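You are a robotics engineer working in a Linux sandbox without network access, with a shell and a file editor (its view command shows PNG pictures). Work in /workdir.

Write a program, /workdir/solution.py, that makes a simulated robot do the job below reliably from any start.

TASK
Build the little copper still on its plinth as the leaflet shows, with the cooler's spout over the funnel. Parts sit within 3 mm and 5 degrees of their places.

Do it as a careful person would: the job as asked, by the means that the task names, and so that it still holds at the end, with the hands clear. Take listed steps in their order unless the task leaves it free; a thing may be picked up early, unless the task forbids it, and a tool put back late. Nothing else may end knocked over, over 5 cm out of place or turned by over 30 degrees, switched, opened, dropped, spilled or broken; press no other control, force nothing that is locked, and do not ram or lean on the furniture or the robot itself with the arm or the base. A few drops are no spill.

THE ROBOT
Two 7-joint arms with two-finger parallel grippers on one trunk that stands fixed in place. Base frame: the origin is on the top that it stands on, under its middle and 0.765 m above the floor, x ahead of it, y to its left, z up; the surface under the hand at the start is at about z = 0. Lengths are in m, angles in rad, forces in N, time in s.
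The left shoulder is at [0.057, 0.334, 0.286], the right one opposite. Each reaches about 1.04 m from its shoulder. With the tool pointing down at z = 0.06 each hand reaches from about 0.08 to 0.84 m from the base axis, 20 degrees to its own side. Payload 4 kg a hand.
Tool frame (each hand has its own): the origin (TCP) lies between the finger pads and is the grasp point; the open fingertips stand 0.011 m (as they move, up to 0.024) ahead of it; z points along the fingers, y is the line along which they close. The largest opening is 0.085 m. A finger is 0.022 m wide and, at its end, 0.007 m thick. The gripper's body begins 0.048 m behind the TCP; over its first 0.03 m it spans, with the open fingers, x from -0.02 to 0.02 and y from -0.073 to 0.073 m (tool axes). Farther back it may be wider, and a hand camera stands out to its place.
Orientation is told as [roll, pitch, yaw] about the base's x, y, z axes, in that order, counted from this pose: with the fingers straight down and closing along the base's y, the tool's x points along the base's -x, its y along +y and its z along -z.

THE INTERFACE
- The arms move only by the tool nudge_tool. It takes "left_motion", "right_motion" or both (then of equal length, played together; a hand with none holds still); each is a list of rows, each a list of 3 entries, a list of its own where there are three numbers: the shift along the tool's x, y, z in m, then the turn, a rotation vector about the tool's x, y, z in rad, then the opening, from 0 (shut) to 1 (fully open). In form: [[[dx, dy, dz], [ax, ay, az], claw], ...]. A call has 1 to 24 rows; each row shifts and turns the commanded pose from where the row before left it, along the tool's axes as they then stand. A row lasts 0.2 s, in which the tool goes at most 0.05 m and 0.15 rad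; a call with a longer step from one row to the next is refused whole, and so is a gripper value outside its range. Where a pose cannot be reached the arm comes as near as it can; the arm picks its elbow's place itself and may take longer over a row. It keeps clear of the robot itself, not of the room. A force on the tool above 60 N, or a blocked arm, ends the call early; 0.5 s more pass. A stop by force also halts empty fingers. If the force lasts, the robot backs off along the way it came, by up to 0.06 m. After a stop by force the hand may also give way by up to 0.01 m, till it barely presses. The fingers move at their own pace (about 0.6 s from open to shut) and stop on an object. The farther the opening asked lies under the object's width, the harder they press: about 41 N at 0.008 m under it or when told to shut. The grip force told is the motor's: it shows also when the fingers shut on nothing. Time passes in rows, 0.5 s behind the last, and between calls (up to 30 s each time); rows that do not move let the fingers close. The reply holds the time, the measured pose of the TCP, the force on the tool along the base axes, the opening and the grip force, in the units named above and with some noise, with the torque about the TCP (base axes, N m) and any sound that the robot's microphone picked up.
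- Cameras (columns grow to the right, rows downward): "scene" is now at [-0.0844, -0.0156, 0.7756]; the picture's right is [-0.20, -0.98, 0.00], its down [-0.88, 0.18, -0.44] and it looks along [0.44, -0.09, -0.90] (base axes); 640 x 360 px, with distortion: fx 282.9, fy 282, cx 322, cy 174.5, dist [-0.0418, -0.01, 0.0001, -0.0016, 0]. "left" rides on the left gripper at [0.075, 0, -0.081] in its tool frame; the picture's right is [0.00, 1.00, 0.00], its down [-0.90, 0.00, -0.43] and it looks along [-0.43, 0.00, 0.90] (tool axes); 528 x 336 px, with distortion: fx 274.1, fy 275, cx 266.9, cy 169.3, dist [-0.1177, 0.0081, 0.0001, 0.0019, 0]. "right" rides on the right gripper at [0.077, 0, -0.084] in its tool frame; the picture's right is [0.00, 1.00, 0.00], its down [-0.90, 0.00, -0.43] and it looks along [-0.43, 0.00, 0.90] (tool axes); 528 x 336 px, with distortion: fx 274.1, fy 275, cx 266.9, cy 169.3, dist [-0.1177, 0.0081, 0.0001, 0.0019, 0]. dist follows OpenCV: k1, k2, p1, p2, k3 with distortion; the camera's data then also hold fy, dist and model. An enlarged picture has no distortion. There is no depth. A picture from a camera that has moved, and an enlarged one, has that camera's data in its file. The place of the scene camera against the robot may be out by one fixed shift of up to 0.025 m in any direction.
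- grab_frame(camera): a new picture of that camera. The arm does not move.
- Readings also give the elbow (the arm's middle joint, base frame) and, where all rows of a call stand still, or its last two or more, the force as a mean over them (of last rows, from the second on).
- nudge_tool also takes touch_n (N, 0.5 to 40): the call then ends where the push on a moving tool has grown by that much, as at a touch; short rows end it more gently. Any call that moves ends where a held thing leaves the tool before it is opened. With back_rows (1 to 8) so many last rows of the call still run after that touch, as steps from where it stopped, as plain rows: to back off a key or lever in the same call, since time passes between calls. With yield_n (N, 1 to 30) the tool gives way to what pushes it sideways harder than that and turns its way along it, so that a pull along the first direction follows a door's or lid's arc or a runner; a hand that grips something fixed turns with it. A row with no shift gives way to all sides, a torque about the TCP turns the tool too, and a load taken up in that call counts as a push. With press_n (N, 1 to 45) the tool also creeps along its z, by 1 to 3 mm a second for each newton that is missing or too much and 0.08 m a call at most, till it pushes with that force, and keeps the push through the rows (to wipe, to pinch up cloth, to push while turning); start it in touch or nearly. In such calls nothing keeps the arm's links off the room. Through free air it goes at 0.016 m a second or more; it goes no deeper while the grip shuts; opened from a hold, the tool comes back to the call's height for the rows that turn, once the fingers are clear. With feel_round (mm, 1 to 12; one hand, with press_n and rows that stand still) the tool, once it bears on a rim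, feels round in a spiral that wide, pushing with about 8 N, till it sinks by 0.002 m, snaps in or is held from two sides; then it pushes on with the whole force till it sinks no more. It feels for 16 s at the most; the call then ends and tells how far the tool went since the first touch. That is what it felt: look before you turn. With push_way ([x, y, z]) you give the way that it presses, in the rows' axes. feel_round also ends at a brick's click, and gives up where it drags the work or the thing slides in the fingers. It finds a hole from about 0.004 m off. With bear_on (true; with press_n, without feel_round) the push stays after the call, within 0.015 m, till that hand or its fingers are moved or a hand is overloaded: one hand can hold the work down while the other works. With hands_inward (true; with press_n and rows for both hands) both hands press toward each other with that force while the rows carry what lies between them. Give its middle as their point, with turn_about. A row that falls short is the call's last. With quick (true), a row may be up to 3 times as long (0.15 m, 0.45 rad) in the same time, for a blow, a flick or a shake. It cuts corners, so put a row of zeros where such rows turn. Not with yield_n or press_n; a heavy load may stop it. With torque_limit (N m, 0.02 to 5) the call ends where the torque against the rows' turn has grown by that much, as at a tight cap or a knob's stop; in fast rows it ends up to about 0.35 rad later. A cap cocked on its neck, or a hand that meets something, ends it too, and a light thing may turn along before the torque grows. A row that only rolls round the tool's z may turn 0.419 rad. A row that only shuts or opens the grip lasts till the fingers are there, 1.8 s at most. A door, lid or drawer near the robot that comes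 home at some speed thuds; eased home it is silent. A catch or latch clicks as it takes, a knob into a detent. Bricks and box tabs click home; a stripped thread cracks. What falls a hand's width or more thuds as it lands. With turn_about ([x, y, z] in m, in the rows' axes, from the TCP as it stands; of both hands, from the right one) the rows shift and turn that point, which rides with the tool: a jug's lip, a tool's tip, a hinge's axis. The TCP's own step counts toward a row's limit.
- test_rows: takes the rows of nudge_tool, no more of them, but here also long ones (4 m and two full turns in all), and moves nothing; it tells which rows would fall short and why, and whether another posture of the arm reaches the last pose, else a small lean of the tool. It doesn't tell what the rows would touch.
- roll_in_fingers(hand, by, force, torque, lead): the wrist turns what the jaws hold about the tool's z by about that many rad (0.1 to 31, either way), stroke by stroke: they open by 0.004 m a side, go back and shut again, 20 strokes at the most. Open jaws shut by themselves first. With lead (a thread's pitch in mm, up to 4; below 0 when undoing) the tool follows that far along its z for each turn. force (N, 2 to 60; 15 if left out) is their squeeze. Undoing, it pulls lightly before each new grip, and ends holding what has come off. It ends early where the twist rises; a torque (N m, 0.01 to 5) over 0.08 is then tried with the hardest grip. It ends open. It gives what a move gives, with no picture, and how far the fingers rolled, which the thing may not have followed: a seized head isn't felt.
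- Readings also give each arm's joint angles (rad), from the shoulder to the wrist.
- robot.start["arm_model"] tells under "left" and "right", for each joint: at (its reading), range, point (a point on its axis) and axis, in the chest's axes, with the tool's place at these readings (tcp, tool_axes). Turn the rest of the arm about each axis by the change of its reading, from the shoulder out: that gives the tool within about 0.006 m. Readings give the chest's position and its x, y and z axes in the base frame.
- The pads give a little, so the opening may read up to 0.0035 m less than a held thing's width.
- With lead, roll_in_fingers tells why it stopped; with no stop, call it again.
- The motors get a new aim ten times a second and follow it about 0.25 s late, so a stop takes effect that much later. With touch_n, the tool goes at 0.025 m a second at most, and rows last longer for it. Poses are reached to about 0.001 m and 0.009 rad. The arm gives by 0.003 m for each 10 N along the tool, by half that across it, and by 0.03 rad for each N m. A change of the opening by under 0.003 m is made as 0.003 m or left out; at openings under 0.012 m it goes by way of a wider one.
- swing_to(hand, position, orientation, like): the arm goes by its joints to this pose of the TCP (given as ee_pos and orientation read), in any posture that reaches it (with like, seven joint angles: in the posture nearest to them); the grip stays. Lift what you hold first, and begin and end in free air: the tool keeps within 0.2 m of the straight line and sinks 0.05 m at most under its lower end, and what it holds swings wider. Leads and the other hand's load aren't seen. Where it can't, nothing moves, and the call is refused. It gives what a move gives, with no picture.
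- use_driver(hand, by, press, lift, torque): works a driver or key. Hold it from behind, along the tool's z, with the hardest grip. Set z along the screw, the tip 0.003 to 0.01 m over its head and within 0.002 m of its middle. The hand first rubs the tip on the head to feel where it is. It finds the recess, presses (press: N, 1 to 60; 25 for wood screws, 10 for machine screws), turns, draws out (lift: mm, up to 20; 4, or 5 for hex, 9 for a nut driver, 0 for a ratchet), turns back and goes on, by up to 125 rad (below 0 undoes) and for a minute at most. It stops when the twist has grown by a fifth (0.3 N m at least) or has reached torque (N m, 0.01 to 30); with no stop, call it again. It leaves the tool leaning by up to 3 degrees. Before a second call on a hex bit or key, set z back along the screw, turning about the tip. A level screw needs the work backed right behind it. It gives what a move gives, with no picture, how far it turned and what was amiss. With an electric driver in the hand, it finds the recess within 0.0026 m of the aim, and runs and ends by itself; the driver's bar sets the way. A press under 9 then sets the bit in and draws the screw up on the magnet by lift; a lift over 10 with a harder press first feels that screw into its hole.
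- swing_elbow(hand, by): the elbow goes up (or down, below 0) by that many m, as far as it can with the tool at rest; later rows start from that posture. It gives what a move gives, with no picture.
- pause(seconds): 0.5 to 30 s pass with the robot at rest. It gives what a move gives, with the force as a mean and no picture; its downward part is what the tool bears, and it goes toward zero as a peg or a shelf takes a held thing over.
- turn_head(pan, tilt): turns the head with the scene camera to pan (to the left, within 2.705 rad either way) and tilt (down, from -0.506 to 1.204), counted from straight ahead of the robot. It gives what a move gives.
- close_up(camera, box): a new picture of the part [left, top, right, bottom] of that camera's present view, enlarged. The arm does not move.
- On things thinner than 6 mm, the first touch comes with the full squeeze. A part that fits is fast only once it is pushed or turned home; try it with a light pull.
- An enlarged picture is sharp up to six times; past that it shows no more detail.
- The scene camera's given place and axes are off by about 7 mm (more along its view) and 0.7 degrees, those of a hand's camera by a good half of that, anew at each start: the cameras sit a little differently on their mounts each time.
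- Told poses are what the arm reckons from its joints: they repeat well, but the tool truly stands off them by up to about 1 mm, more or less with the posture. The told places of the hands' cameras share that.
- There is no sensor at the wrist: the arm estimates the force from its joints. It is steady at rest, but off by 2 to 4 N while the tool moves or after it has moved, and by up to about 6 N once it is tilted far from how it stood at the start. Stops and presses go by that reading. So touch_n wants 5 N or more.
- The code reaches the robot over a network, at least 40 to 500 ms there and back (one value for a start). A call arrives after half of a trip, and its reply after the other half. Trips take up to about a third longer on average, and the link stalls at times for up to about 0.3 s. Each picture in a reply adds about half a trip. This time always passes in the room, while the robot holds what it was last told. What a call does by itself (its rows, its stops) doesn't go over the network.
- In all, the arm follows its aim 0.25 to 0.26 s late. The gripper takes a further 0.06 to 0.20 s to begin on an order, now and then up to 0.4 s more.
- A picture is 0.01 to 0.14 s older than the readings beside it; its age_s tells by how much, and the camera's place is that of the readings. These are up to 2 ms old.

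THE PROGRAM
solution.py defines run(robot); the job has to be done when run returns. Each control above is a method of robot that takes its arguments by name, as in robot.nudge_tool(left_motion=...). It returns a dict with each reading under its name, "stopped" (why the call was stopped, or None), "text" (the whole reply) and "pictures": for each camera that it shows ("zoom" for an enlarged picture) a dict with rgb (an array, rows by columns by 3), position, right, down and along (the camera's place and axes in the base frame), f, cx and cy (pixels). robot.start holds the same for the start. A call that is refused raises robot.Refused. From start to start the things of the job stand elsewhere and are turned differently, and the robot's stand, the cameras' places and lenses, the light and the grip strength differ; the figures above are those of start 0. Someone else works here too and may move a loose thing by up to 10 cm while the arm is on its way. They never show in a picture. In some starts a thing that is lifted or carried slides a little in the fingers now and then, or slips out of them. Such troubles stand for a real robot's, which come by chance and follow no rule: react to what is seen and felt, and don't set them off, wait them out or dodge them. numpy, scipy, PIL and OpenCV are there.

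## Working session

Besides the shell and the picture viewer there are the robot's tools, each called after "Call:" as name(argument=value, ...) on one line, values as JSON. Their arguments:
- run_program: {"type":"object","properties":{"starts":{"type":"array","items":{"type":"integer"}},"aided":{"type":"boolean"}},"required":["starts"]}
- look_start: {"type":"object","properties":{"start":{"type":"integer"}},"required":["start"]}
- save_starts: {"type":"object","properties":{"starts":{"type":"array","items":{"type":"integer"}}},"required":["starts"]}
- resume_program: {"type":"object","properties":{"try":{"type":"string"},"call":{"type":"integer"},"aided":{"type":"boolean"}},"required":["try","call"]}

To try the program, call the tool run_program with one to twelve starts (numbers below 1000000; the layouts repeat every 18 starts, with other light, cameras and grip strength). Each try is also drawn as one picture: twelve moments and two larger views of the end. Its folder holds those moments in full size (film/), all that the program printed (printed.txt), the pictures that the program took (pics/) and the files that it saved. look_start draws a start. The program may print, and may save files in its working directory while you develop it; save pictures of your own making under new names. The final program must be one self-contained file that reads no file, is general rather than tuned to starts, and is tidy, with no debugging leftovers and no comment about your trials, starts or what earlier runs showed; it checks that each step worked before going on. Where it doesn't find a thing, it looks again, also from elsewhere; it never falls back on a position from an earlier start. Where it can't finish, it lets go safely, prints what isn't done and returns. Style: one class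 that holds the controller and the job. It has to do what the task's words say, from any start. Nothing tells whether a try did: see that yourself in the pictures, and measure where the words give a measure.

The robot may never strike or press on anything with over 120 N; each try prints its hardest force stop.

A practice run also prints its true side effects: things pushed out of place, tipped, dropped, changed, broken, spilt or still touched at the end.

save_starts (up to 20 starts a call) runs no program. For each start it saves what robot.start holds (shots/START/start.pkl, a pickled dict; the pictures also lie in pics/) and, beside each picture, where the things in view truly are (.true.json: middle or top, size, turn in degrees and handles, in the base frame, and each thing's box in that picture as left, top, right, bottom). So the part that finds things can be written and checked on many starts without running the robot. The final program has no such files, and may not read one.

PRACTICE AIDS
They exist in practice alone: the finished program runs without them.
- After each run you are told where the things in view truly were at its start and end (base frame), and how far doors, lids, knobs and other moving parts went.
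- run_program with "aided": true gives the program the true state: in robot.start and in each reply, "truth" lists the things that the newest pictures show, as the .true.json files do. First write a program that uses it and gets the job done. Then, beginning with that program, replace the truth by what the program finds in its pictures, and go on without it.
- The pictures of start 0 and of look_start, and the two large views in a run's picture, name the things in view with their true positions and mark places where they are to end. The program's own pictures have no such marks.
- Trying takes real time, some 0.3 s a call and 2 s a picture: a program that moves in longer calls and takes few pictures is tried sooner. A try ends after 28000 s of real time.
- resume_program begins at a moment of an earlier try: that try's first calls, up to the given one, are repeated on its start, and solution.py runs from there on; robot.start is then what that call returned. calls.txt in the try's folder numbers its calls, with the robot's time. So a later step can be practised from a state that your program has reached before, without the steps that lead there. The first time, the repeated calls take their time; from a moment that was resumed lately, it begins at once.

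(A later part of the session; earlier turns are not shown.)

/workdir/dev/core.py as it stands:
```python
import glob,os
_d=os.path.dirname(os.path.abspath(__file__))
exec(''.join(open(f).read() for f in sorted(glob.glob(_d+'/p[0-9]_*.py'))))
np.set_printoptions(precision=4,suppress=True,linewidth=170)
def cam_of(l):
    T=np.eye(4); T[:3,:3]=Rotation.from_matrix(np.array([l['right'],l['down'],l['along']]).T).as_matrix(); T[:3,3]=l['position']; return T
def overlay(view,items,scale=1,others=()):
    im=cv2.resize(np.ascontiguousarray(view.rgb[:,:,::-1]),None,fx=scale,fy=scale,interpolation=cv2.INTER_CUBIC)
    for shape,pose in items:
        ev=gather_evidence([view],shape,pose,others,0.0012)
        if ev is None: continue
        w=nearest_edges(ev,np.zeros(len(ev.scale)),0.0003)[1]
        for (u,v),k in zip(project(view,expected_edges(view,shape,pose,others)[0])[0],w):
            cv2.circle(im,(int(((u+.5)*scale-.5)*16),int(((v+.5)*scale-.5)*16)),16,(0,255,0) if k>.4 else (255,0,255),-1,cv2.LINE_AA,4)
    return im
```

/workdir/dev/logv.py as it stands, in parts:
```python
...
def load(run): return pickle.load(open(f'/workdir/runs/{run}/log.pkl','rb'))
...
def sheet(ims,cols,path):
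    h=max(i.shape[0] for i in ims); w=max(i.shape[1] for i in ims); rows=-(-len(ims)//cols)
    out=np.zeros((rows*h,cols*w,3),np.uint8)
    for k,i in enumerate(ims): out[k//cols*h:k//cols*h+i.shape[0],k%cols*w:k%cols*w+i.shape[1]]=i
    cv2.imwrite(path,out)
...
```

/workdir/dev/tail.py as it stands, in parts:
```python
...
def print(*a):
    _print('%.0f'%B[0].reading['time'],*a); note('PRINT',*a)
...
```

Call:
run_program(starts=[5,7,8,12,14,15], aided=true)

```text
start 5: the program ran to its end; ended at 1234 s after 619 calls; force stops 0; side effects: none; picture: runs/020_start5/film.png
truly, at the start (base frame, m): copper still plinth middle [0.277, 0.019, 0.015], turned -84.0 degrees; spirit lamp middle [0.212, 0.228, 0.019], turned -91.0 degrees; wick holder middle [0.18, 0.288, 0.023], turned -145.0 degrees; still stove middle [0.196, 0.376, 0.035], turned -108.0 degrees; still boiler middle [0.392, 0.399, 0.046], turned -63.0 degrees; still seal ring middle [0.278, 0.364, 0.013], turned 8.0 degrees; still column middle [0.466, 0.292, 0.029], turned 96.0 degrees; lavender basket middle [0.386, 0.266, 0.034], turned -157.0 degrees; still head middle [0.331, -0.204, 0.038], turned -91.0 degrees; lavender water flask middle [0.247, -0.192, 0.033], turned 54.0 degrees; tiny enamel funnel middle [0.137, -0.308, 0.011], turned 68.0 degrees; cooler pedestal middle [0.198, -0.425, 0.022], turned -164.0 degrees; little cooler tub middle [0.319, -0.39, 0.043], turned 149.0 degrees; cooling coil middle [0.146, -0.195, 0.042], turned 89.0 degrees; swan neck pipe middle [0.414, -0.279, 0.051], turned -91.0 degrees; still thermometer middle [0.326, 0.296, 0.02], turned -85.0 degrees
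truly, at the end (base frame, m): copper still plinth middle [0.277, 0.019, 0.015], turned -84.0 degrees; still stove middle [0.293, 0.085, 0.049], turned -102.0 degrees; still boiler middle [0.292, 0.084, 0.106], turned -57.0 degrees; still seal ring middle [0.292, 0.084, 0.13], turned 14.0 degrees; still column middle [0.292, 0.084, 0.157], turned 102.0 degrees; lavender basket middle [0.292, 0.083, 0.169], turned -150.0 degrees; still head middle [0.292, 0.083, 0.203], turned -85.0 degrees; lavender water flask middle [0.249, -0.06, 0.047], turned 61.0 degrees; tiny enamel funnel middle [0.249, -0.06, 0.075], turned -2.0 degrees; cooler pedestal middle [0.307, -0.054, 0.062], turned 106.0 degrees; little cooler tub middle [0.29, -0.057, 0.128], turned -84.0 degrees; cooling coil middle [0.306, -0.056, 0.143], turned -84.0 degrees; swan neck pipe middle [0.299, 0.013, 0.212], turned -85.0 degrees; still thermometer middle [0.294, 0.083, 0.251], turned 1.0 degrees
190 the lamp slipped out of the fingers
910 the fingers did not close on the basket as they should
1234 The still is built.
built 15 sim 1234 real 1556

start 7: the program ran to its end; ended at 851 s after 488 calls; force stops 0; side effects: none; picture: runs/020_start7/film.png
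truly, at the start (base frame, m): copper still plinth middle [0.275, -0.096, 0.015], turned -91.0 degrees; spirit lamp middle [0.184, 0.14, 0.019], turned 17.0 degrees; wick holder middle [0.323, 0.203, 0.023], turned -175.0 degrees; still stove middle [0.162, 0.279, 0.032], turned 50.0 degrees; still boiler middle [0.435, 0.281, 0.046], turned 82.0 degrees; still seal ring middle [0.294, 0.287, 0.013], turned 131.0 degrees; still column middle [0.271, 0.098, 0.031], turned 174.0 degrees; lavender basket middle [0.366, 0.14, 0.034], turned 88.0 degrees; still head middle [0.331, -0.304, 0.038], turned -91.0 degrees; lavender water flask middle [0.229, -0.272, 0.033], turned 66.0 degrees; tiny enamel funnel middle [0.351, -0.386, 0.023], turned -142.0 degrees; cooler pedestal middle [0.208, -0.482, 0.048], turned 78.0 degrees; little cooler tub middle [0.308, -0.476, 0.042], turned 33.0 degrees; cooling coil middle [0.234, -0.374, 0.045], turned 0.0 degrees; swan neck pipe middle [0.414, -0.379, 0.051], turned -91.0 degrees; still thermometer middle [0.407, 0.078, 0.02], turned 10.0 degrees
truly, at the end (base frame, m): copper still plinth middle [0.275, -0.096, 0.015], turned -91.0 degrees; still stove middle [0.298, -0.031, 0.049], turned 50.0 degrees; still boiler middle [0.297, -0.031, 0.106], turned 81.0 degrees; still seal ring middle [0.297, -0.032, 0.13], turned 130.0 degrees; still column middle [0.297, -0.032, 0.157], turned 172.0 degrees; lavender basket middle [0.296, -0.031, 0.169], turned 87.0 degrees; still head middle [0.296, -0.032, 0.203], turned -92.0 degrees; lavender water flask middle [0.237, -0.17, 0.047], turned 65.0 degrees; tiny enamel funnel middle [0.236, -0.17, 0.075], turned -142.0 degrees; cooler pedestal middle [0.295, -0.171, 0.062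], turned 79.0 degrees; little cooler tub middle [0.278, -0.171, 0.128], turned -91.0 degrees; cooling coil middle [0.294, -0.172, 0.143], turned -91.0 degrees; swan neck pipe middle [0.294, -0.102, 0.212], turned -91.0 degrees; still thermometer middle [0.296, -0.032, 0.251], turned -37.0 degrees; right little copper still parts board middle [0.299, -0.377, 0.035], turned -91.0 degrees
851 The still is built.
built 15 sim 851 real 1168

start 8: the program ran to its end; ended at 1203 s after 518 calls; force stops 0; side effects: none; picture: runs/020_start8/film.png
truly, at the start (base frame, m): copper still plinth middle [0.274, 0.06, 0.015], turned -97.0 degrees; spirit lamp middle [0.223, 0.258, 0.019], turned -90.0 degrees; wick holder middle [0.188, 0.311, 0.023], turned 126.0 degrees; still stove middle [0.2, 0.392, 0.035], turned 158.0 degrees; still boiler middle [0.447, 0.388, 0.046], turned -180.0 degrees; still seal ring middle [0.312, 0.407, 0.013], turned -90.0 degrees; still column middle [0.338, 0.33, 0.031], turned -79.0 degrees; lavender basket middle [0.395, 0.249, 0.034], turned -136.0 degrees; still head middle [0.331, -0.154, 0.038], turned -91.0 degrees; lavender water flask middle [0.253, -0.124, 0.033], turned 155.0 degrees; tiny enamel funnel middle [0.151, -0.229, 0.015], turned 161.0 degrees; cooler pedestal middle [0.194, -0.297, 0.048], turned -91.0 degrees; little cooler tub middle [0.314, -0.304, 0.042], turned -76.0 degrees; cooling coil middle [0.237, -0.208, 0.045], turned -9.0 degrees; swan neck pipe middle [0.414, -0.229, 0.051], turned -91.0 degrees; still thermometer middle [0.236, 0.316, 0.02], turned -25.0 degrees
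truly, at the end (base frame, m): copper still plinth middle [0.274, 0.06, 0.015], turned -97.0 degrees; still stove middle [0.303, 0.122, 0.049], turned 166.0 degrees; still boiler middle [0.303, 0.122, 0.106], turned 173.0 degrees; still seal ring middle [0.284, 0.414, 0.036], turned -35.0 degrees; still column middle [0.338, 0.33, 0.031], turned -79.0 degrees; lavender basket middle [0.395, 0.249, 0.034], turned -136.0 degrees; still head middle [0.331, -0.154, 0.038], turned -91.0 degrees; lavender water flask middle [0.229, -0.011, 0.047], turned 147.0 degrees; tiny enamel funnel middle [0.229, -0.01, 0.075], turned 154.0 degrees; cooler pedestal middle [0.286, -0.017, 0.062], turned -99.0 degrees; little cooler tub middle [0.27, -0.015, 0.129], turned -97.0 degrees; cooling coil middle [0.237, -0.208, 0.045], turned -9.0 degrees; swan neck pipe middle [0.414, -0.229, 0.051], turned -91.0 degrees; still thermometer middle [0.236, 0.316, 0.02], turned -25.0 degrees
600 the fingers did not close on the seal as they should
731 no grip can take the seal
823 no grip can take the seal
915 no grip can take the seal
1015 no grip can take the seal
1107 no grip can take the seal
1199 no grip can take the seal
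1203 Not built in: seal, coil, column, basket, head, pipe, thermometer
built 8 sim 1203 real 1364

start 12: the program ran to its end; ended at 938 s after 391 calls; force stops 0; side effects: none; picture: runs/020_start12/film.png
truly, at the start (base frame, m): copper still plinth middle [0.268, 0.015, 0.015], turned -87.0 degrees; spirit lamp middle [0.205, 0.21, 0.019], turned -91.0 degrees; wick holder middle [0.137, 0.311, 0.012], turned -46.0 degrees; still stove middle [0.179, 0.381, 0.033], turned -156.0 degrees; still boiler middle [0.466, 0.341, 0.043], turned -63.0 degrees; still seal ring middle [0.297, 0.357, 0.013], turned -91.0 degrees; still column middle [0.297, 0.209, 0.031], turned -91.0 degrees; lavender basket middle [0.395, 0.215, 0.034], turned -91.0 degrees; still head middle [0.31, -0.188, 0.038], turned 53.0 degrees; lavender water flask middle [0.171, -0.171, 0.033], turned -69.0 degrees; tiny enamel funnel middle [0.374, -0.271, 0.023], turned 176.0 degrees; cooler pedestal middle [0.202, -0.298, 0.048], turned -80.0 degrees; little cooler tub middle [0.314, -0.353, 0.042], turned -76.0 degrees; cooling coil middle [0.271, -0.272, 0.045], turned -91.0 degrees; swan neck pipe middle [0.414, -0.279, 0.051], turned -91.0 degrees; still thermometer middle [0.32, 0.273, 0.02], turned -144.0 degrees
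truly, at the end (base frame, m): copper still plinth middle [0.268, 0.015, 0.015], turned -87.0 degrees; spirit lamp middle [0.287, 0.081, 0.033], turned -87.0 degrees; wick holder middle [0.541, -0.348, 0.012], turned -91.0 degrees; still stove middle [0.611, 0.317, 0.027], turned -143.0 degrees; still boiler middle [0.466, 0.341, 0.043], turned -63.0 degrees; still seal ring middle [0.297, 0.357, 0.013], turned -91.0 degrees; still column middle [0.297, 0.209, 0.031], turned -91.0 degrees; lavender basket middle [0.395, 0.215, 0.034], turned -91.0 degrees; still head middle [0.31, -0.188, 0.038], turned 53.0 degrees; lavender water flask middle [0.236, -0.061, 0.047], turned -65.0 degrees; tiny enamel funnel middle [0.374, -0.271, 0.023], turned 176.0 degrees; cooler pedestal middle [0.202, -0.298, 0.048], turned -80.0 degrees; little cooler tub middle [0.314, -0.353, 0.042], turned -76.0 degrees; cooling coil middle [0.271, -0.272, 0.045], turned -91.0 degrees; swan neck pipe middle [0.414, -0.279, 0.051], turned -91.0 degrees; still thermometer middle [0.32, 0.273, 0.02], turned -144.0 degrees
337 the wick is not where it was
447 no grip can take the wick
536 no grip can take the wick
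636 no grip can take the wick
731 no grip can take the wick
828 no grip can take the wick
924 no grip can take the wick
938 Not built in: wick, funnel, stove, pedestal, boiler, tub, seal, coil, column, basket, head, pipe, thermometer
built 2 sim 938 real 1132

start 14: the program ran to its end; ended at 1086 s after 544 calls; force stops 0; side effects: none; picture: runs/020_start14/film.png
truly, at the start (base frame, m): copper still plinth middle [0.281, 0.01, 0.015], turned -90.0 degrees; spirit lamp middle [0.231, 0.215, 0.019], turned -87.0 degrees; wick holder middle [0.262, 0.286, 0.023], turned -111.0 degrees; still stove middle [0.198, 0.369, 0.035], turned 120.0 degrees; still boiler middle [0.453, 0.351, 0.046], turned -155.0 degrees; still seal ring middle [0.297, 0.37, 0.013], turned 14.0 degrees; still column middle [0.338, 0.2, 0.031], turned 48.0 degrees; lavender basket middle [0.419, 0.236, 0.034], turned -87.0 degrees; still head middle [0.339, -0.258, 0.038], turned -2.0 degrees; lavender water flask middle [0.163, -0.174, 0.033], turned -37.0 degrees; tiny enamel funnel middle [0.189, -0.269, 0.023], turned -91.0 degrees; cooler pedestal middle [0.182, -0.424, 0.022], turned 0.0 degrees; little cooler tub middle [0.314, -0.353, 0.042], turned -76.0 degrees; cooling coil middle [0.258, -0.219, 0.045], turned 9.0 degrees; swan neck pipe middle [0.414, -0.279, 0.051], turned -91.0 degrees; still thermometer middle [0.332, 0.297, 0.02], turned -77.0 degrees
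truly, at the end (base frame, m): copper still plinth middle [0.281, 0.01, 0.015], turned -90.0 degrees; still stove middle [0.302, 0.075, 0.049], turned 120.0 degrees; still boiler middle [0.301, 0.076, 0.106], turned -156.0 degrees; still seal ring middle [0.301, 0.076, 0.13], turned 13.0 degrees; still column middle [0.301, 0.076, 0.157], turned 48.0 degrees; lavender basket middle [0.3, 0.077, 0.169], turned -87.0 degrees; still head middle [0.301, 0.076, 0.203], turned -3.0 degrees; lavender water flask middle [0.245, -0.065, 0.047], turned -38.0 degrees; tiny enamel funnel middle [0.244, -0.064, 0.075], turned -91.0 degrees; cooler pedestal middle [0.302, -0.065, 0.062], turned -130.0 degrees; little cooler tub middle [0.286, -0.065, 0.128], turned -90.0 degrees; cooling coil middle [0.301, -0.065, 0.143], turned -89.0 degrees; swan neck pipe middle [0.3, 0.005, 0.212], turned -90.0 degrees; still thermometer middle [0.3, 0.075, 0.251], turned -2.0 degrees
223 the coil seems to have been moved
1086 The still is built.
built 15 sim 1086 real 1396

start 15: the program ran to its end; ended at 1115 s after 601 calls; force stops 0; side effects: none; picture: runs/020_start15/film.png
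truly, at the start (base frame, m): copper still plinth middle [0.327, 0.001, 0.015], turned -105.0 degrees; spirit lamp middle [0.205, 0.21, 0.019], turned -91.0 degrees; wick holder middle [0.201, 0.281, 0.023], turned -91.0 degrees; still stove middle [0.208, 0.411, 0.032], turned -178.0 degrees; still boiler middle [0.411, 0.36, 0.046], turned 66.0 degrees; still seal ring middle [0.298, 0.357, 0.013], turned -91.0 degrees; still column middle [0.297, 0.209, 0.031], turned -91.0 degrees; lavender basket middle [0.393, 0.196, 0.034], turned -125.0 degrees; still head middle [0.353, -0.256, 0.038], turned -16.0 degrees; lavender water flask middle [0.237, -0.202, 0.033], turned 103.0 degrees; tiny enamel funnel middle [0.159, -0.187, 0.015], turned -132.0 degrees; cooler pedestal middle [0.209, -0.378, 0.048], turned 103.0 degrees; little cooler tub middle [0.32, -0.371, 0.042], turned 174.0 degrees; cooling coil middle [0.271, -0.272, 0.045], turned -91.0 degrees; swan neck pipe middle [0.414, -0.279, 0.051], turned -91.0 degrees; still thermometer middle [0.276, 0.282, 0.02], turned -91.0 degrees
truly, at the end (base frame, m): copper still plinth middle [0.327, 0.001, 0.015], turned -105.0 degrees; still stove middle [0.364, 0.058, 0.049], turned -177.0 degrees; still boiler middle [0.364, 0.057, 0.106], turned 68.0 degrees; still seal ring middle [0.363, 0.058, 0.13], turned -91.0 degrees; still column middle [0.363, 0.057, 0.157], turned -91.0 degrees; lavender basket middle [0.362, 0.057, 0.169], turned -124.0 degrees; still head middle [0.363, 0.057, 0.203], turned -16.0 degrees; lavender water flask middle [0.274, -0.063, 0.047], turned 102.0 degrees; tiny enamel funnel middle [0.274, -0.063, 0.075], turned -122.0 degrees; cooler pedestal middle [0.329, -0.078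, 0.062], turned 105.0 degrees; little cooler tub middle [0.313, -0.074, 0.128], turned -105.0 degrees; cooling coil middle [0.328, -0.079, 0.143], turned -104.0 degrees; swan neck pipe middle [0.345, -0.011, 0.212], turned -104.0 degrees; still thermometer middle [0.362, 0.056, 0.251], turned -18.0 degrees
179 the lamp slipped out of the fingers
872 the fingers did not close on the head as they should
1115 The still is built.
built 15 sim 1115 real 1422
```

```bash
cd /workdir; cat dev/sum.sh; cat dev/logv.py; awk '$1>570 && $1<740' runs/020_start8/log.txt | cut -c1-230 | grep -v "  look" | head -60
```

```text
#!/bin/sh
# dev/sum.sh run_dir [pattern]
grep -E "${2:-PLAN|LOWER|PRINT|CAL|yaw [a-z]|Error}" /workdir/runs/$1/log.txt | cut -c1-${3:-190}
import pickle,sys,os
sys.path.insert(0,os.path.dirname(os.path.abspath(__file__)))
from core import *
def load(run): return pickle.load(open(f'/workdir/runs/{run}/log.pkl','rb'))
def view(p):
    rgb=cv2.imdecode(p['jpg'],1)
    width=round(max(p['width'],0),3)
    fingers=[(f,p['tool'],-1.0*MM) for f in hand_shape(width).fingers]
    ld=[(SHAPES[p['held']['name']],p['tool']@p['held']['pose'],-2*MM)] if p['held'] and p['held']['hand']==p['hand'] else []
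    return view_of(dict(rgb=rgb,f=p['f'],cx=p['middle'][0],cy=p['middle'][1]),p['camera'],hand=p['hand'],tool=p['tool'],fingers=fingers,blockers=fingers+ld)
def others_of(poses,name): return [(SHAPES[k],v) for k,v in poses.items() if k!=name]
def sheet(ims,cols,path):
    h=max(i.shape[0] for i in ims); w=max(i.shape[1] for i in ims); rows=-(-len(ims)//cols)
    out=np.zeros((rows*h,cols*w,3),np.uint8)
    for k,i in enumerate(ims): out[k//cols*h:k//cols*h+i.shape[0],k%cols*w:k%cols*w+i.shape[1]]=i
    cv2.imwrite(path,out)
def crop(im,v,pts,scale,pad=15):
    px=project(v,pts)[0]; lo=np.clip(px.min(0)-pad,0,v.size)*scale; hi=np.clip(px.max(0)+pad,0,v.size)*scale
    return im[int(lo[1]):int(hi[1]),int(lo[0]):int(hi[0])]
 570.5 c280   move r 2  ok z 244.6 err [-0.23 -0.25 -0.14] [ 0.01 -3.1   7.2 ] F [ 0.6 -0.1  0.1] w 84.8/0 q [0.2, 0.4, -0.9, 1.7, 0.4, 1.2, 1.9]
 570.5 c281  yaw tub [-0.71 -0.71  0.5 ] [ 0.18 -0.12 -0.25] -97.2 truth d [-2.01 -0.48  0.05] tilt 0 yaw -97.0
 570.5 c281 PLAN seal left cost 4.4 w 56 open 72 lean 15>15 goal [301.89 122.29 125.54] real 821
 580.6 c283   move r 27  ok z 359.8 err [-0.1  0.  -0.2] [ 2.73 -0.73 -0.  ] F [ 2.2  1.1 -1.5] w 84.8/0 q [-1.1, 0.1, 0.0, 1.6, -0.0, 1.5, 1.6]
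 585.0 c284   move l 18  ok z 98.9 err [ 0.39  1.37 -0.5 ] [6.12 0.96 2.55] F [0.9 0.2 1.1] w 54.0/0 q [-0.1, 0.5, 0.5, 2.2, -0.5, 0.8, -0.1]
 586.6 c285   move l 2  ok z 99.3 err [0.26 0.45 0.2 ] [ 5.06 -2.    2.3 ] F [1.  0.1 0.8] w 72.0/0 q [-0.1, 0.5, 0.5, 2.2, -0.5, 0.8, -0.1]
 586.6 c286  unmoved column 0.64/215, basket 0.52/353, thermometer 0.66/124
 586.6 c287  loose seal sup 0.75 n 381 [ 1.16 -0.4  -0.01] [ 0.01 -0.    0.  ] tilt 0.0 truth d [-0.04 -0.57 -0.5 ] tilt 0 yaw -90.0
 589.4 c289   move l 1  ok z 89.6 err [ 0.13 -0.38 -0.14] [-0.23  0.11  1.57] F [ 0.   0.  -0.5] w 72.0/0 q [-0.1, 0.5, 0.5, 2.2, -0.5, 0.8, -0.1]
 592.2 c290   move l 1 touch ok z 43.6 err [-0.48 -0.22  0.23] [-0.23  0.11  3.57] F [ 1.  -0.6  0.7] w 72.0/0 q [-0.1, 0.6, 0.4, 2.3, -0.6, 0.7, 0.0]
 594.1 c291   move l 1 touch ok z 32.5 err [0.87 0.17 0.72] [2.94 1.63 2.8 ] F [-0.1 -0.7  4.2] w 72.4/1 q [-0.2, 0.6, 0.4, 2.3, -0.7, 0.6, 0.1]
 595.7 c292   move l 2  ok z 33.3 err [0.05 0.47 1.09] [3.68 8.   0.15] F [0.5 1.2 5.7] w 43.6/0 q [-0.1, 0.6, 0.4, 2.3, -0.6, 0.6, 0.1]
 597.9 c293   move l 2  ok z 33.4 err [-0.28  0.19  0.53] [1.79 8.27 1.58] F [ 0.7 -0.4 -0.1] w 72.4/0 q [-0.1, 0.6, 0.4, 2.3, -0.6, 0.6, 0.1]
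 600.1 c294   move l 1  ok z 98.5 err [ 0.    0.48 -0.72] [-5.42 -2.95 -0.85] F [ 1.4  0.  -0.7] w 72.4/0 q [-0.1, 0.5, 0.5, 2.2, -0.5, 0.9, -0.1]
 600.1 c294 PRINT the fingers did not close on the seal as they should
 604.5 c295   move l 18  ok z 358.6 err [-1.9 -0.2 -1.4] [ 0.11 -5.83  4.01] F [ 0.8 -1.3 -0.3] w 72.4/0 q [-0.5, 0.1, 0.6, 1.6, -0.0, 1.4, 1.7]
 608.1 c296   move l 13  ok z 297.2 err [-0.74  0.45 -0.01] [-4.06 -3.54 -3.36] F [ 1.6 -0.1  0.3] w 72.4/0 q [-0.2, -0.3, -0.0, 2.1, -0.0, 1.3, 0.6]
 609.8 c297   move l 2  ok z 297.1 err [-0.2   0.18 -0.1 ] [ 2.54 -0.74 -2.34] F [ 1.6 -0.1 -0.5] w 85.2/0 q [-0.2, -0.3, -0.0, 2.1, -0.0, 1.3, 0.6]
 614.3 c299   move l 16  ok z 296.7 err [-0.01 -0.37 -0.51] [-0.21 -0.98 -3.36] F [1.8 0.  0.2] w 85.2/0 q [0.1, -0.2, 0.1, 2.1, 0.0, 1.3, 1.7]
 618.1 c301   move l 12  ok z 297.5 err [-0.01  0.68  0.29] [ 2.35 -4.41  0.31] F [ 0.6 -1.3  0.6] w 85.2/0 q [0.1, 0.1, 0.2, 1.8, -0.0, 1.3, 2.8]
 620.9 c303   move l 8  ok z 295.8 err [ 0.11 -0.62 -0.07] [ 1.68  1.12 -1.7 ] F [0.9 0.2 0.4] w 85.2/0 q [0.1, -0.1, 0.2, 2.0, -0.0, 1.4, 2.8]
 624.8 c305   move l 13  ok z 278.5 err [0.   0.21 0.68] [-4.47  0.02  4.23] F [1.4 0.7 0. ] w 85.2/0 q [0.6, 0.2, -0.3, 1.7, 0.1, 1.2, 2.8]
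 633.6 c308   move l 33  ok z 296.7 err [ 0.17 -0.21 -0.51] [-0.42 -1.96 -0.15] F [ 0.7 -0.2 -0.4] w 85.2/0 q [0.5, 0.1, 0.3, 1.7, -0.0, 1.3, 0.0]
 637.5 c310   move l 12  ok z 274.3 err [ 0.06  0.63 -0.45] [-4.21 -2.61  0.5 ] F [ 1.3  0.4 -1.1] w 85.2/0 q [1.0, -0.1, 0.1, 2.1, 0.2, 1.2, -1.7]
 643.1 c312   move l 21  ok z 360.5 err [-0.3 -0.1  0.5] [ 1.73 -1.   -1.99] F [ 0.  -1.2  0.6] w 85.2/0 q [-0.2, 0.1, 1.0, 1.6, -0.1, 1.5, 1.7]
 644.2 c313   move l 1  ok z 380.3 err [0.68 0.16 0.3 ] [ 3.44 -0.84 -3.4 ] F [0.6 0.4 0.7] w 85.2/0 q [-0.2, 0.1, 1.0, 1.6, -0.1, 1.5, 1.7]
 651.0 c315   move r 13  ok z 300.5 err [-0.12 -0.11 -0.8 ] [ 3.14 -1.77 -1.64] F [ 0.7 -1.7  0.1] w 84.8/0 q [-0.8, -0.4, -0.4, 2.1, -0.1, 1.4, 0.9]
 655.6 c317   move r 16  ok z 302.2 err [ 0.39 -0.17  0.9 ] [-4.89 -1.04  0.36] F [0.1 0.7 0.7] w 84.8/0 q [-0.4, -0.2, -0.4, 2.0, -0.1, 1.3, 1.9]
 659.4 c319   move r 12  ok z 301.1 err [ 0.34 -0.29 -0.2 ] [ 1.77 -0.94 -1.31] F [-0.4  0.  -0.7] w 84.8/0 q [-0.4, 0.1, -0.3, 1.7, 0.0, 1.3, 2.7]
 662.4 c321   move r 8  ok z 299.5 err [-0.45 -0.2   0.12] [0.15 0.34 0.43] F [ 0.4  0.8 -0.5] w 84.8/0 q [-0.4, -0.1, -0.3, 2.0, -0.1, 1.4, 2.8]
 666.3 c323   move r 13  ok z 281.8 err [-0.24  0.3  -0.12] [-2.69  0.87 -0.24] F [ 0.3  0.1 -0.1] w 84.8/0 q [0.2, 0.3, -0.8, 1.7, 0.2, 1.3, 2.6]
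 675.1 c326   move r 33  ok z 300.0 err [ 0.03  0.61 -1.3 ] [0.   0.   5.15] F [ 0.1  1.9 -0.6] w 84.8/0 q [0.1, 0.1, -0.1, 1.7, 0.0, 1.3, -0.1]
 678.9 c328   move r 12  ok z 278.0 err [ 0.04 -0.7  -0.1 ] [ 0.19 -4.55  1.16] F [0.4 1.7 0.7] w 84.8/0 q [0.5, -0.1, -0.4, 2.0, 0.2, 1.2, -1.7]
 678.9 c329  standing plinth sup 0.47 n 2168 [ 0.3  -1.46 -0.  ] [ 0.01 -0.    0.  ] truth d [-0.77 -1.32 -0.83] tilt 0 yaw -97.0
 678.9 c329  standing tub sup 0.52 n 1298 [-0.09  2.09 -0.01] [0.17 0.29 0.  ] truth d [-1.79  0.25 -0.48] tilt 0 yaw -97.0
 678.9 c329  standing boiler sup 0.52 n 2427 [-0.68  2.14 -0.  ] [0.24 0.28 0.  ] truth d [-1.5   0.95 -0.45] tilt 0 yaw 173.0
 678.9 c329  standing pedestal sup 0.49 n 793 [-0.76  1.83 -0.01] [-0.14  0.05  0.  ] truth d [-1.23  0.44  0.02] tilt 0 yaw -99.0
 678.9 c329  standing stove sup 0.64 n 257 [-0.45  0.79  0.  ] [-0.01  0.    0.  ] truth d [-1.03 -0.37 -0.45] tilt 0 yaw 166.0
 678.9 c329  standing funnel sup 0.61 n 430 [-0.27  0.84 -0.  ] [0.08 0.06 0.  ] truth d [-1.74 -0.15 -0.47] tilt 0 yaw 154.0
 678.9 c329  standing wick sup 0.00 n 0 [0. 0. 0.] [0. 0. 0.] truth d [-1.45 -1.29 -0.43] tilt 0 yaw 128.0
 678.9 c329  standing flask sup 0.59 n 503 [-0.71  0.15 -0.  ] [-0.09  0.09  0.01] truth d [-1.96  0.62  0.03] tilt 0 yaw 147.0
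 678.9 c329  standing lamp sup 0.00 n 0 [0. 0. 0.] [0. 0. 0.] truth d [-0.47 -1.28  0.07] tilt 0 yaw -97.0
 678.9 c329  loose seal sup 0.07 n 1915 [-0.52  4.25 -0.  ] [-0.  0. -0.] tilt 0.0 truth d [ 27.44  -3.31 -23.5 ] tilt 90 yaw -35.0
 678.9 c329  loose coil sup 0.51 n 2846 [ 0.01  0.08 -0.  ] [ 0.  0. -0.] tilt 0.0 truth d [-1.33  0.4  -0.35] tilt 0 yaw -9.0
 678.9 c329  loose column sup 0.62 n 2095 [-0.02 -0.2   0.  ] [-0. -0. -0.] tilt 0.0 truth d [-1.46 -0.39  0.01] tilt 0 yaw -79.0
 678.9 c329  loose basket sup 0.54 n 2156 [ 0.03 -0.23 -0.  ] [ 0. -0.  0.] tilt 0.0 truth d [-1.33 -0.07 -0.49] tilt 0 yaw -136.0
 678.9 c329  loose head sup 0.59 n 1336 [ 0.01 -0.09  0.  ] [-0.  0.  0.] tilt 0.0 truth d [-2.03  0.74 -0.5 ] tilt 0 yaw -91.0
 678.9 c329  loose pipe sup 0.51 n 1844 [ 0.13 -0.03  0.  ] [0.   0.   0.05] tilt 0.0 truth d [-1.36  0.01 -0.98] tilt 0 yaw -91.0
 678.9 c329  loose thermometer sup 0.63 n 431 [-0.1   0.01 -0.  ] [-0. -0. -0.] tilt 0.0 truth d [-1.45  0.25 -0.5 ] tilt 0 yaw -25.0
 692.2 c331   move r 28  ok z 285.1 err [ 0.67 -0.44 -0.27] [4.46 0.27 0.19] F [ 0.  -1.2  1.5] w 84.8/0 q [0.6, 0.6, -0.8, 1.3, 0.4, 1.4, 0.8]
 697.7 c333   move r 20  ok z 286.7 err [-0.2  -0.2  -0.16] [0.32 2.62 0.38] F [ 0.7  0.4 -0.2] w 84.8/0 q [0.4, 0.6, -1.2, 1.6, 0.8, 1.2, 2.1]
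 697.7 c334  standing seal sup 0.30 n 563 [-1.57 -0.46 -0.  ] [ 0.02 -0.04 -0.  ] truth d [  16.61 -293.65   94.05] tilt 90 yaw -35.0
 697.7 c334 IDENT 1 -> {} real 928
 697.7 c334 IDENT 1 -> {'seal': ([0.285, 0.417, 0.036], 0.62)} real 946
 727.3 c336   move r 33  ok z 360.0 err [-0.1  0.7  0. ] [ 4.24 -3.33  2.  ] F [ 2.9  1.  -1. ] w 84.8/0 q [-1.4, 0.1, -0.4, 1.6, 0.0, 1.5, 1.6]
 730.7 c337   move l 13  ok z 167.8 err [ 0.24 -1.13  0.  ] [-2.    2.    1.59] F [0.7 0.3 0. ] w 85.2/0 q [-0.6, 0.0, -0.2, 2.4, -0.0, 0.8, 0.4]
 730.7 c338  loose seal sup 0.66 n 287 [ 0.49 -0.16 -0.01] [ 0.76 -0.53 -0.36] tilt 90.3 truth d [-1.26 -0.82  0.02] tilt 90 yaw -35.0
 730.7 c338 PRINT no grip can take the seal
 734.7 c339   move l 13  ok z 359.9 err [-0.1  0.1 -0.1] [-3.47  2.    2.01] F [ 0.9 -0.5  0.7] w 85.2/0 q [-0.9, 0.1, 0.2, 1.6, -0.0, 1.5, 1.6]
 738.1 c340   move l 13  ok z 296.4 err [ 0.18  0.49 -0.81] [-2.    0.1   1.77] F [1.7 0.  0.4] w 85.2/0 q [-0.7, -0.3, -0.3, 2.1, -0.1, 1.3, 0.4]
```

```bash
cd /workdir; awk '$1>190 && $1<450' runs/020_start12/log.txt | grep -E "PLAN|loose (wick|stove)|held|LOWER|PRINT|IDENT|SHORT" | cut -c1-220 | head -60
```

```text
 194.9 c77   move r 1 touch SHORT stopped in row 4 (right hand): the force on the tool changed by as much as  z 55.4 err [ 0.17 -0.56  6.44] [ 2.12 -3.32  1.17] F [-2.7 -0.5  1.7] w 39.7/24 q [0.7, 0.8, -0.5, 1.7, 0.5, 0
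 194.9 c77  LOWER lamp above 0.4 lateral [ 0.17 -0.56] F [-2.7 -0.5  1.7] truth d [-0.82 -0.65  0.45] tilt 0 yaw -87.0
 198.8 c81 PLAN flask right cost 0.6 w 36 open 52 lean 15>15 goal [236.14 -62.26  21.92] real 436
 215.0 c93  held flask sup 0.71 n 194 [-1.52 -0.11 -0.73] [ 0.02  0.   -0.01] truth d [1.2  0.29 0.41] tilt 0 yaw -69.0
 220.5 c98  held flask sup 0.64 n 195 [-0.06 -0.03  0.18] [ 0.02  0.19 -0.  ] truth d [0.66 0.85 0.5 ] tilt 0 yaw -65.0
 227.0 c103   move r 1 touch SHORT stopped in row 4 (right hand): the force on the tool changed by as much as  z 59.0 err [-0.68  0.07  6.71] [-3.83  0.57 -1.56] F [-2.7 -2.1  0.9] w 35.5/25 q [0.6, 0.7, -0.6, 2.0, 0.5, 
 227.0 c103  LOWER flask above 0.7 lateral [-0.68  0.07] F [-2.7 -2.1  0.9] truth d [-0.48 -0.99  0.78] tilt 0 yaw -65.0
 230.9 c107 PLAN stove left cost 1.1 w 58 open 74 lean 31>30 goal [611.64 317.07  -0.06] real 479
 252.0 c113  loose stove sup 0.84 n 371 [ 0.6   0.26 -0.27] [0.38 0.47 0.02] tilt 13.8 truth d [ 1.52  0.08 -0.36] tilt 14 yaw -156.0
 262.7 c121  held stove sup 0.87 n 347 [-0.48  0.06  0.03] [-0.22 -0.01  0.13] truth d [0.88 0.57 0.6 ] tilt 14 yaw -156.0
 267.9 c123  held stove sup 0.85 n 347 [-0.13 -0.01  0.18] [-0.   -0.01  0.  ] truth d [ 0.82 -0.48  0.73] tilt 1 yaw -143.0
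 274.9 c128   move l 1 touch SHORT stopped in row 6 (left hand): the force on the tool changed by as much as w z 47.0 err [-0.19 -0.5   6.07] [-0.84 -4.06  1.52] F [-1.1 -0.3  1.4] w 57.9/25 q [-0.2, 1.1, 0.0, 1.0, -0.4,
 274.9 c128  LOWER stove above 0.1 lateral [-0.19 -0.5 ] F [-1.1 -0.3  1.4] truth d [ 0.55 -0.45 -0.5 ] tilt 0 yaw -143.0
 278.8 c131 PLAN wick right cost 17.9 w 24 open 40 lean 30>47 goal [ 545.32 -358.21   21.89] real 528
 297.0 c137  loose wick sup 0.86 n 143 [0.17 0.37 0.03] [-0.49  1.56  0.59] tilt 133.7 truth d [ 0.35  0.44 -0.26] tilt 134 yaw -46.0
 307.2 c145  held wick sup 0.79 n 128 [-0.84 -0.12 -0.3 ] [0.09 0.38 0.02] truth d [1.69 0.24 0.91] tilt 135 yaw -45.0
 317.0 c148  held wick sup 0.76 n 128 [-0.12 -0.02  0.12] [0.1  0.16 0.03] truth d [1.59 0.06 0.56] tilt 136 yaw -82.0
 324.4 c153   move r 1 touch SHORT stopped in row 6 (right hand): the force on the tool changed by as much as  z 30.1 err [ 0.34 -0.24  7.17] [-5.41 -1.8  -1.6 ] F [-2.3  0.4  0.4] w 24.0/25 q [-0.4, 1.1, -0.3, 1.2, -0.0
 324.4 c153  LOWER wick above 1.2 lateral [ 0.34 -0.24] F [-2.3  0.4  0.4] truth d [-0.55 -0.28  0.75] tilt 135 yaw -82.0
 328.3 c156 PLAN wick right cost 11.9 w 24 open 40 lean 30>90 goal [ 548.32 -361.21   11.97] real 577
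 336.7 c160  loose wick sup 0.14 n 140 [ 1.16  1.49 -1.06] [ 0.21 -0.01 -0.23] tilt 135.2 truth d [-1.39 -1.79 -0.3 ] tilt 134 yaw -91.0
 336.7 c160 PRINT the wick is not where it was
 409.4 c194  loose stove sup 0.74 n 333 [ 0.59  0.77 -0.  ] [ 0.05  0.24 -0.  ] tilt 0.0 truth d [ 1.14  0.32 -0.5 ] tilt 0 yaw -143.0
 426.6 c199 IDENT 1 -> {} real 663
 426.6 c199 IDENT 1 -> {'wick': ([0.203, 0.282, 0.029], 0.42)} real 668
 440.9 c202  loose wick sup 0.66 n 146 [ 0.81  0.62 -0.01] [-0.67 -1.19  0.13] tilt 173.3 truth d [-339.22  629.86    2.6 ] tilt 134 yaw -91.0
 447.2 c204  loose wick sup 0.65 n 146 [ 0.02  0.   -0.01] [-0.56 -0.23  0.08] tilt 173.3 truth d [-339.2   629.86    2.59] tilt 134 yaw -91.0
 447.2 c204 PRINT no grip can take the wick
```

```bash
cd /workdir; ls runs/020_start8 runs/020_start8/film; grep -n -B14 -A1 "did not close" runs/020_start5/log.txt runs/020_start15/log.txt | cut -d- -f3- | cut -c1-200; grep -E "loose (basket|head)" runs/020_start5/log.txt runs/020_start15/log.txt | cut -c1-190 | tail -22; grep -B6 "seems to" runs/020_start14/log.txt | cut -c1-200;  grep -E "loose coil" runs/020_start14/log.txt | cut -c1-190
```

```text
runs/020_start8:
calls.txt
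film
film.png
log.pkl
log.txt
pics
printed.txt
solution.py

runs/020_start8/film:
00_0s.png
01_53s.png
02_84s.png
03_129s.png
04_223s.png
05_283s.png
06_397s.png
07_492s.png
08_691s.png
09_960s.png
10_1069s.png
11_1203s.png
 891.0 c449  standing column sup 0.68 n 375 [-0.72 -0.59 -0.  ] [-0.14  0.15  0.  ] truth d [-1.18 -0.43  0.53] tilt 0 yaw 102.0
 891.0 c449 PLAN basket left cost 0.8 w 12 open 28 lean 0>0 goal [290.78  83.59 143.03] real 1211
 894.6 c450   move l 2  ok z 251.1 err [-0.17  0.07 -0.56] [-0.83  0.36 -0.6 ] F [ 0.4  0.2 -1.8] w 27.9/0 q [1.3, -0.0, 0.3, 2.1, 0.3, 0.9, -1.1]
 897.6 c451   move l 11  ok z 142.9 err [-0.05  0.82  0.4 ] [-2.9   0.79  2.22] F [ 1.4 -0.7 -0.6] w 27.9/0 q [0.5, 0.3, 0.4, 2.1, -0.2, 0.7, 0.3]
 897.6 c452   look l #119 f 212
 897.6 c452  unmoved thermometer 0.68/64
 897.6 c453   look l #120 f 579
 897.6 c453  loose basket sup 0.79 n 392 [ 0.25  0.57 -0.  ] [-0.    0.01 -0.  ] tilt 0.0 truth d [-1.19 -0.75 -0.5 ] tilt 0 yaw -157.0
 900.1 c455   move l 1  ok z 132.1 err [ 0.39  0.04 -0.39] [-1.4   2.35  3.22] F [ 1.  -0.6  0.4] w 27.9/0 q [0.5, 0.3, 0.4, 2.1, -0.2, 0.7, 0.3]
 902.9 c456   move l 1 touch ok z 84.1 err [-0.01 -0.05 -0.39] [-1.4   2.36  2.22] F [ 0.1 -0.8 -0.2] w 27.9/0 q [0.4, 0.4, 0.3, 2.2, -0.3, 0.5, 0.4]
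 904.5 c457   move l 1 touch ok z 72.9 err [ 0.49 -0.15  0.41] [-1.4   2.36  2.22] F [ 1.5 -0.1  0. ] w 27.9/0 q [0.4, 0.5, 0.3, 2.2, -0.3, 0.5, 0.4]
 905.9 c458   move l 2  ok z 72.7 err [-0.   -0.16 -0.04] [-1.5  -0.28  1.56] F [ 1.5 -0.2  0. ] w 0.0/32 q [0.4, 0.5, 0.3, 2.2, -0.3, 0.5, 0.4]
 907.5 c459   move l 2  ok z 72.7 err [-0.   -0.06 -0.02] [-1.05 -0.2   1.09] F [ 1.5 -0.2  0.1] w 27.9/0 q [0.4, 0.5, 0.3, 2.2, -0.3, 0.5, 0.4]
 910.0 c460   move l 1  ok z 143.7 err [-1.02  0.33  0.96] [-2.03  0.55  1.55] F [-0.2  0.5 -0.5] w 27.9/0 q [0.5, 0.3, 0.4, 2.1, -0.2, 0.7, 0.3]
runs/020_start5/log.txt:554: 910.0 c460 PRINT the fingers did not close on the basket as they should
 914.4 c461   move l 18  ok z 360.4 err [0.8 0.  0.4] [-0.27 -4.46 -1.99] F [ 1.1 -0.1 -2.1] w 27.9/0 q [-0.4, 0.1, 0.8, 1.6, -0.0, 1.5, 1.7]

 847.9 c462 PLAN head right cost 0.2 w 19 open 35 lean 0>0 goal [362.95  56.89 173.35] real 1144
 854.5 c463   move l 24  ok z 359.7 err [ 0.4  0.  -0.3] [ 2.46 -3.73 -1.99] F [-0.5  0.   0.6] w 20.3/0 q [-0.7, 0.1, 0.4, 1.6, -0.0, 1.5, 1.6]
 856.0 c464   move r 2  ok z 360.4 err [-0.1  -0.12  0.22] [-3.79 -1.03 -0.  ] F [-0.4 -0.3 -0.3] w 35.5/0 q [-1.2, 0.1, -0.1, 1.6, 0.0, 1.5, 1.6]
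 860.3 c465   move r 18  ok z 149.1 err [-0.2   0.1  -0.21] [-5.12 -3.42 -2.19] F [ 1.1 -0.9  1.1] w 35.5/0 q [-0.2, 0.3, -0.6, 2.2, 0.2, 0.7, -0.2]
 860.3 c466   look r #123 f 212
 860.3 c466  unmoved pipe 0.65/301
 860.3 c467   look r #124 f 578
 860.3 c467  loose head sup 0.67 n 278 [-0.08 -0.01  0.01] [0.01 0.01 0.  ] tilt 0.0 truth d [-0.67 -0.33 -0.5 ] tilt 0 yaw -16.0
 862.1 c469   move r 1  ok z 138.7 err [-0.04 -0.47 -0.61] [-5.27 -3.58 -2.19] F [0.4 0.1 1.5] w 35.5/0 q [-0.2, 0.3, -0.5, 2.2, 0.2, 0.7, -0.3]
 864.7 c470   move r 1 touch ok z 91.1 err [-0.03  0.23 -0.21] [ 3.43 -1.26 -2.18] F [ 0.4 -1.3  1.6] w 35.5/0 q [-0.1, 0.4, -0.5, 2.3, 0.4, 0.5, -0.4]
 866.3 c471   move r 1 touch ok z 79.2 err [-0.33  0.23 -0.11] [ 3.43 -1.26 -2.18] F [ 1.4 -0.1  2.5] w 35.5/0 q [-0.1, 0.4, -0.4, 2.3, 0.4, 0.5, -0.4]
 867.8 c472   move r 2  ok z 79.1 err [-0.23  0.09 -0.14] [ 2.4  -0.88 -1.53] F [ 1.4 -0.1  2.6] w 7.0/0 q [-0.1, 0.4, -0.4, 2.3, 0.4, 0.5, -0.4]
 869.2 c473   move r 2  ok z 79.1 err [-0.09  0.04 -0.06] [ 1.68 -0.62 -1.07] F [ 1.5 -0.2  2.6] w 35.1/0 q [-0.1, 0.4, -0.4, 2.3, 0.4, 0.5, -0.4]
 871.5 c474   move r 1  ok z 149.8 err [-0.18  0.34  0.62] [-3.13 -0.21  0.47] F [ 0.2 -0.3 -0.4] w 35.1/0 q [-0.2, 0.3, -0.5, 2.2, 0.2, 0.7, -0.2]
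runs/020_start15/log.txt:570: 871.5 c474 PRINT the fingers did not close on the head as they should
 875.9 c475   move r 18  ok z 360.9 err [ 1.9 -0.2  0.9] [ 1.   -1.73  4.99] F [ 0.4 -0.9  1.8] w 35.1/0 q [-1.1, 0.1, -0.1, 1.6, 0.0, 1.5, 1.6]
runs/020_start5/log.txt: 269.4 c99  loose basket sup 0.60 n 1984 [-0.17  0.02  0.  ] [ 0.  0. -0.] tilt 0.0 truth d [-1.45 -1.32 -0.5 ] tilt 0 yaw -157.0
runs/020_start5/log.txt: 269.4 c99  loose head sup 0.53 n 1695 [-0.04  0.05  0.  ] [ 0. -0.  0.] tilt 0.0 truth d [-0.87 -0.33 -0.51] tilt 0 yaw -91.0
runs/020_start5/log.txt: 897.6 c453  loose basket sup 0.79 n 392 [ 0.25  0.57 -0.  ] [-0.    0.01 -0.  ] tilt 0.0 truth d [-1.19 -0.75 -0.5 ] tilt 0 yaw -157.0
runs/020_start5/log.txt: 985.7 c493  loose basket sup 0.01 n 2105 [ 0.01  1.47 -0.  ] [ 0.   -0.01  0.  ] tilt 0.0 truth d [-18.18 -90.28  -0.5 ] tilt 0 yaw -155.0
runs/020_start5/log.txt: 985.7 c493  loose head sup 0.57 n 1555 [ 0.11 -0.2  -0.  ] [-0.01 -0.    0.  ] tilt 0.0 truth d [-0.76 -1.53 -0.51] tilt 0 yaw -91.0
runs/020_start5/log.txt:1028.1 c506  loose basket sup 0.81 n 391 [0.35 0.84 0.  ] [-0.  0. -0.] tilt 0.0 truth d [-1.27 -0.3  -0.5 ] tilt 0 yaw -155.0
runs/020_start5/log.txt:1079.0 c535  loose head sup 0.69 n 280 [0.16 0.48 0.01] [-0.01  0.01 -0.  ] tilt 0.0 truth d [-0.6  -1.05 -0.5 ] tilt 0 yaw -91.0
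runs/020_start15/log.txt: 252.0 c100  loose basket sup 0.56 n 2503 [-0.01  0.19  0.01] [-0. -0.  0.] tilt 0.0 truth d [-0.7   0.16 -0.5 ] tilt 0 yaw -125.0
runs/020_start15/log.txt: 252.0 c100  loose head sup 0.50 n 1730 [ 0.06 -0.04 -0.  ] [-0. -0. -0.] tilt 0.0 truth d [-0.59 -0.32 -0.51] tilt 0 yaw -16.0
runs/020_start15/log.txt: 819.4 c440  loose basket sup 0.77 n 390 [ 0.32 -0.39  0.01] [0.   0.01 0.  ] tilt 0.0 truth d [-0.38 -0.23 -0.5 ] tilt 0 yaw -124.0
runs/020_start15/log.txt: 860.3 c467  loose head sup 0.67 n 278 [-0.08 -0.01  0.01] [0.01 0.01 0.  ] tilt 0.0 truth d [-0.67 -0.33 -0.5 ] tilt 0 yaw -16.0
runs/020_start15/log.txt: 943.1 c508  loose head sup 0.04 n 1711 [ 1.51 -0.7   0.  ] [ 0.   -0.01  0.01] tilt 0.0 truth d [ 40.84 -38.02  -0.5 ] tilt 0 yaw -16.0
runs/020_start15/log.txt: 973.0 c518  loose head sup 0.57 n 278 [ 0.28 -0.11  0.01] [-0. -0. -0.] tilt 0.0 truth d [-0.2  -0.08 -0.5 ] tilt 0 yaw -16.0
 202.3 c81 PLAN flask left cost 0.4 w 36 open 52 lean 0>0 goal [243.63 -65.36  21.93] real 452
 212.8 c83   move r 30  ok z 359.5 err [ 0.1 -0.4 -0.5] [0.73 2.73 4.99] F [-1.1 -0.7  1.7] w 48.4/0 q [-1.0, 0.1, 0.1, 1.6, -0.0, 1.5, 1.6]
 214.4 c84   move l 2  ok z 360.0 err [ 0.28 -0.22  0.06] [-5.5   1.67  0.  ] F [ 0.5  0.6 -0.2] w 52.4/0 q [-1.1, 0.1, -0.0, 1.6, 0.0, 1.5, 1.6]
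 223.0 c86   move l 35  ok z 117.7 err [-0.44  0.11  2.2 ] [-5.62  1.59  0.39] F [ 1.1 -0.1  0.6] w 52.4/0 q [1.1, 0.7, -0.5, 1.5, 0.4, 1.0, -0.4]
 223.0 c87   look l #26 f 212
 223.0 c87  unmoved funnel 0.74/122, coil 0.03/582
 223.0 c87 PRINT the coil seems to have been moved
 301.8 c122  loose coil sup 0.05 n 3529 [ 3.19 -3.13 -0.01] [ 0.01 -0.02 -0.12] tilt 0.0 truth d [-8.28 47.67 -0.36] tilt 0 yaw 9.0
 782.0 c370  loose coil sup 0.61 n 641 [-1.82 -0.89  1.24] [-0.03  0.46 -0.01] tilt 0.9 truth d [-1.69 -0.3  -0.09] tilt 0 yaw 9.0
```

```bash
cd /workdir; export OMP_NUM_THREADS=1; cat > /tmp/v8.py <<'E'
import sys; sys.path.insert(0,'/workdir/dev')
from logv import *
L=load('020_start8'); P=[p for p in L['pics'] if 585<p['time']<732]
print([round(p['time']) for p in P])
sheet([cv2.imdecode(p['jpg'],1)[...,::-1] for p in (P[0],P[1],P[3],P[-1])],2,'/tmp/a.png')
E
python /tmp/v8.py
```

```text
[587, 587, 610, 614, 618, 621, 625, 634, 638, 651, 656, 659, 662, 666, 675, 679, 692, 698, 731]
```

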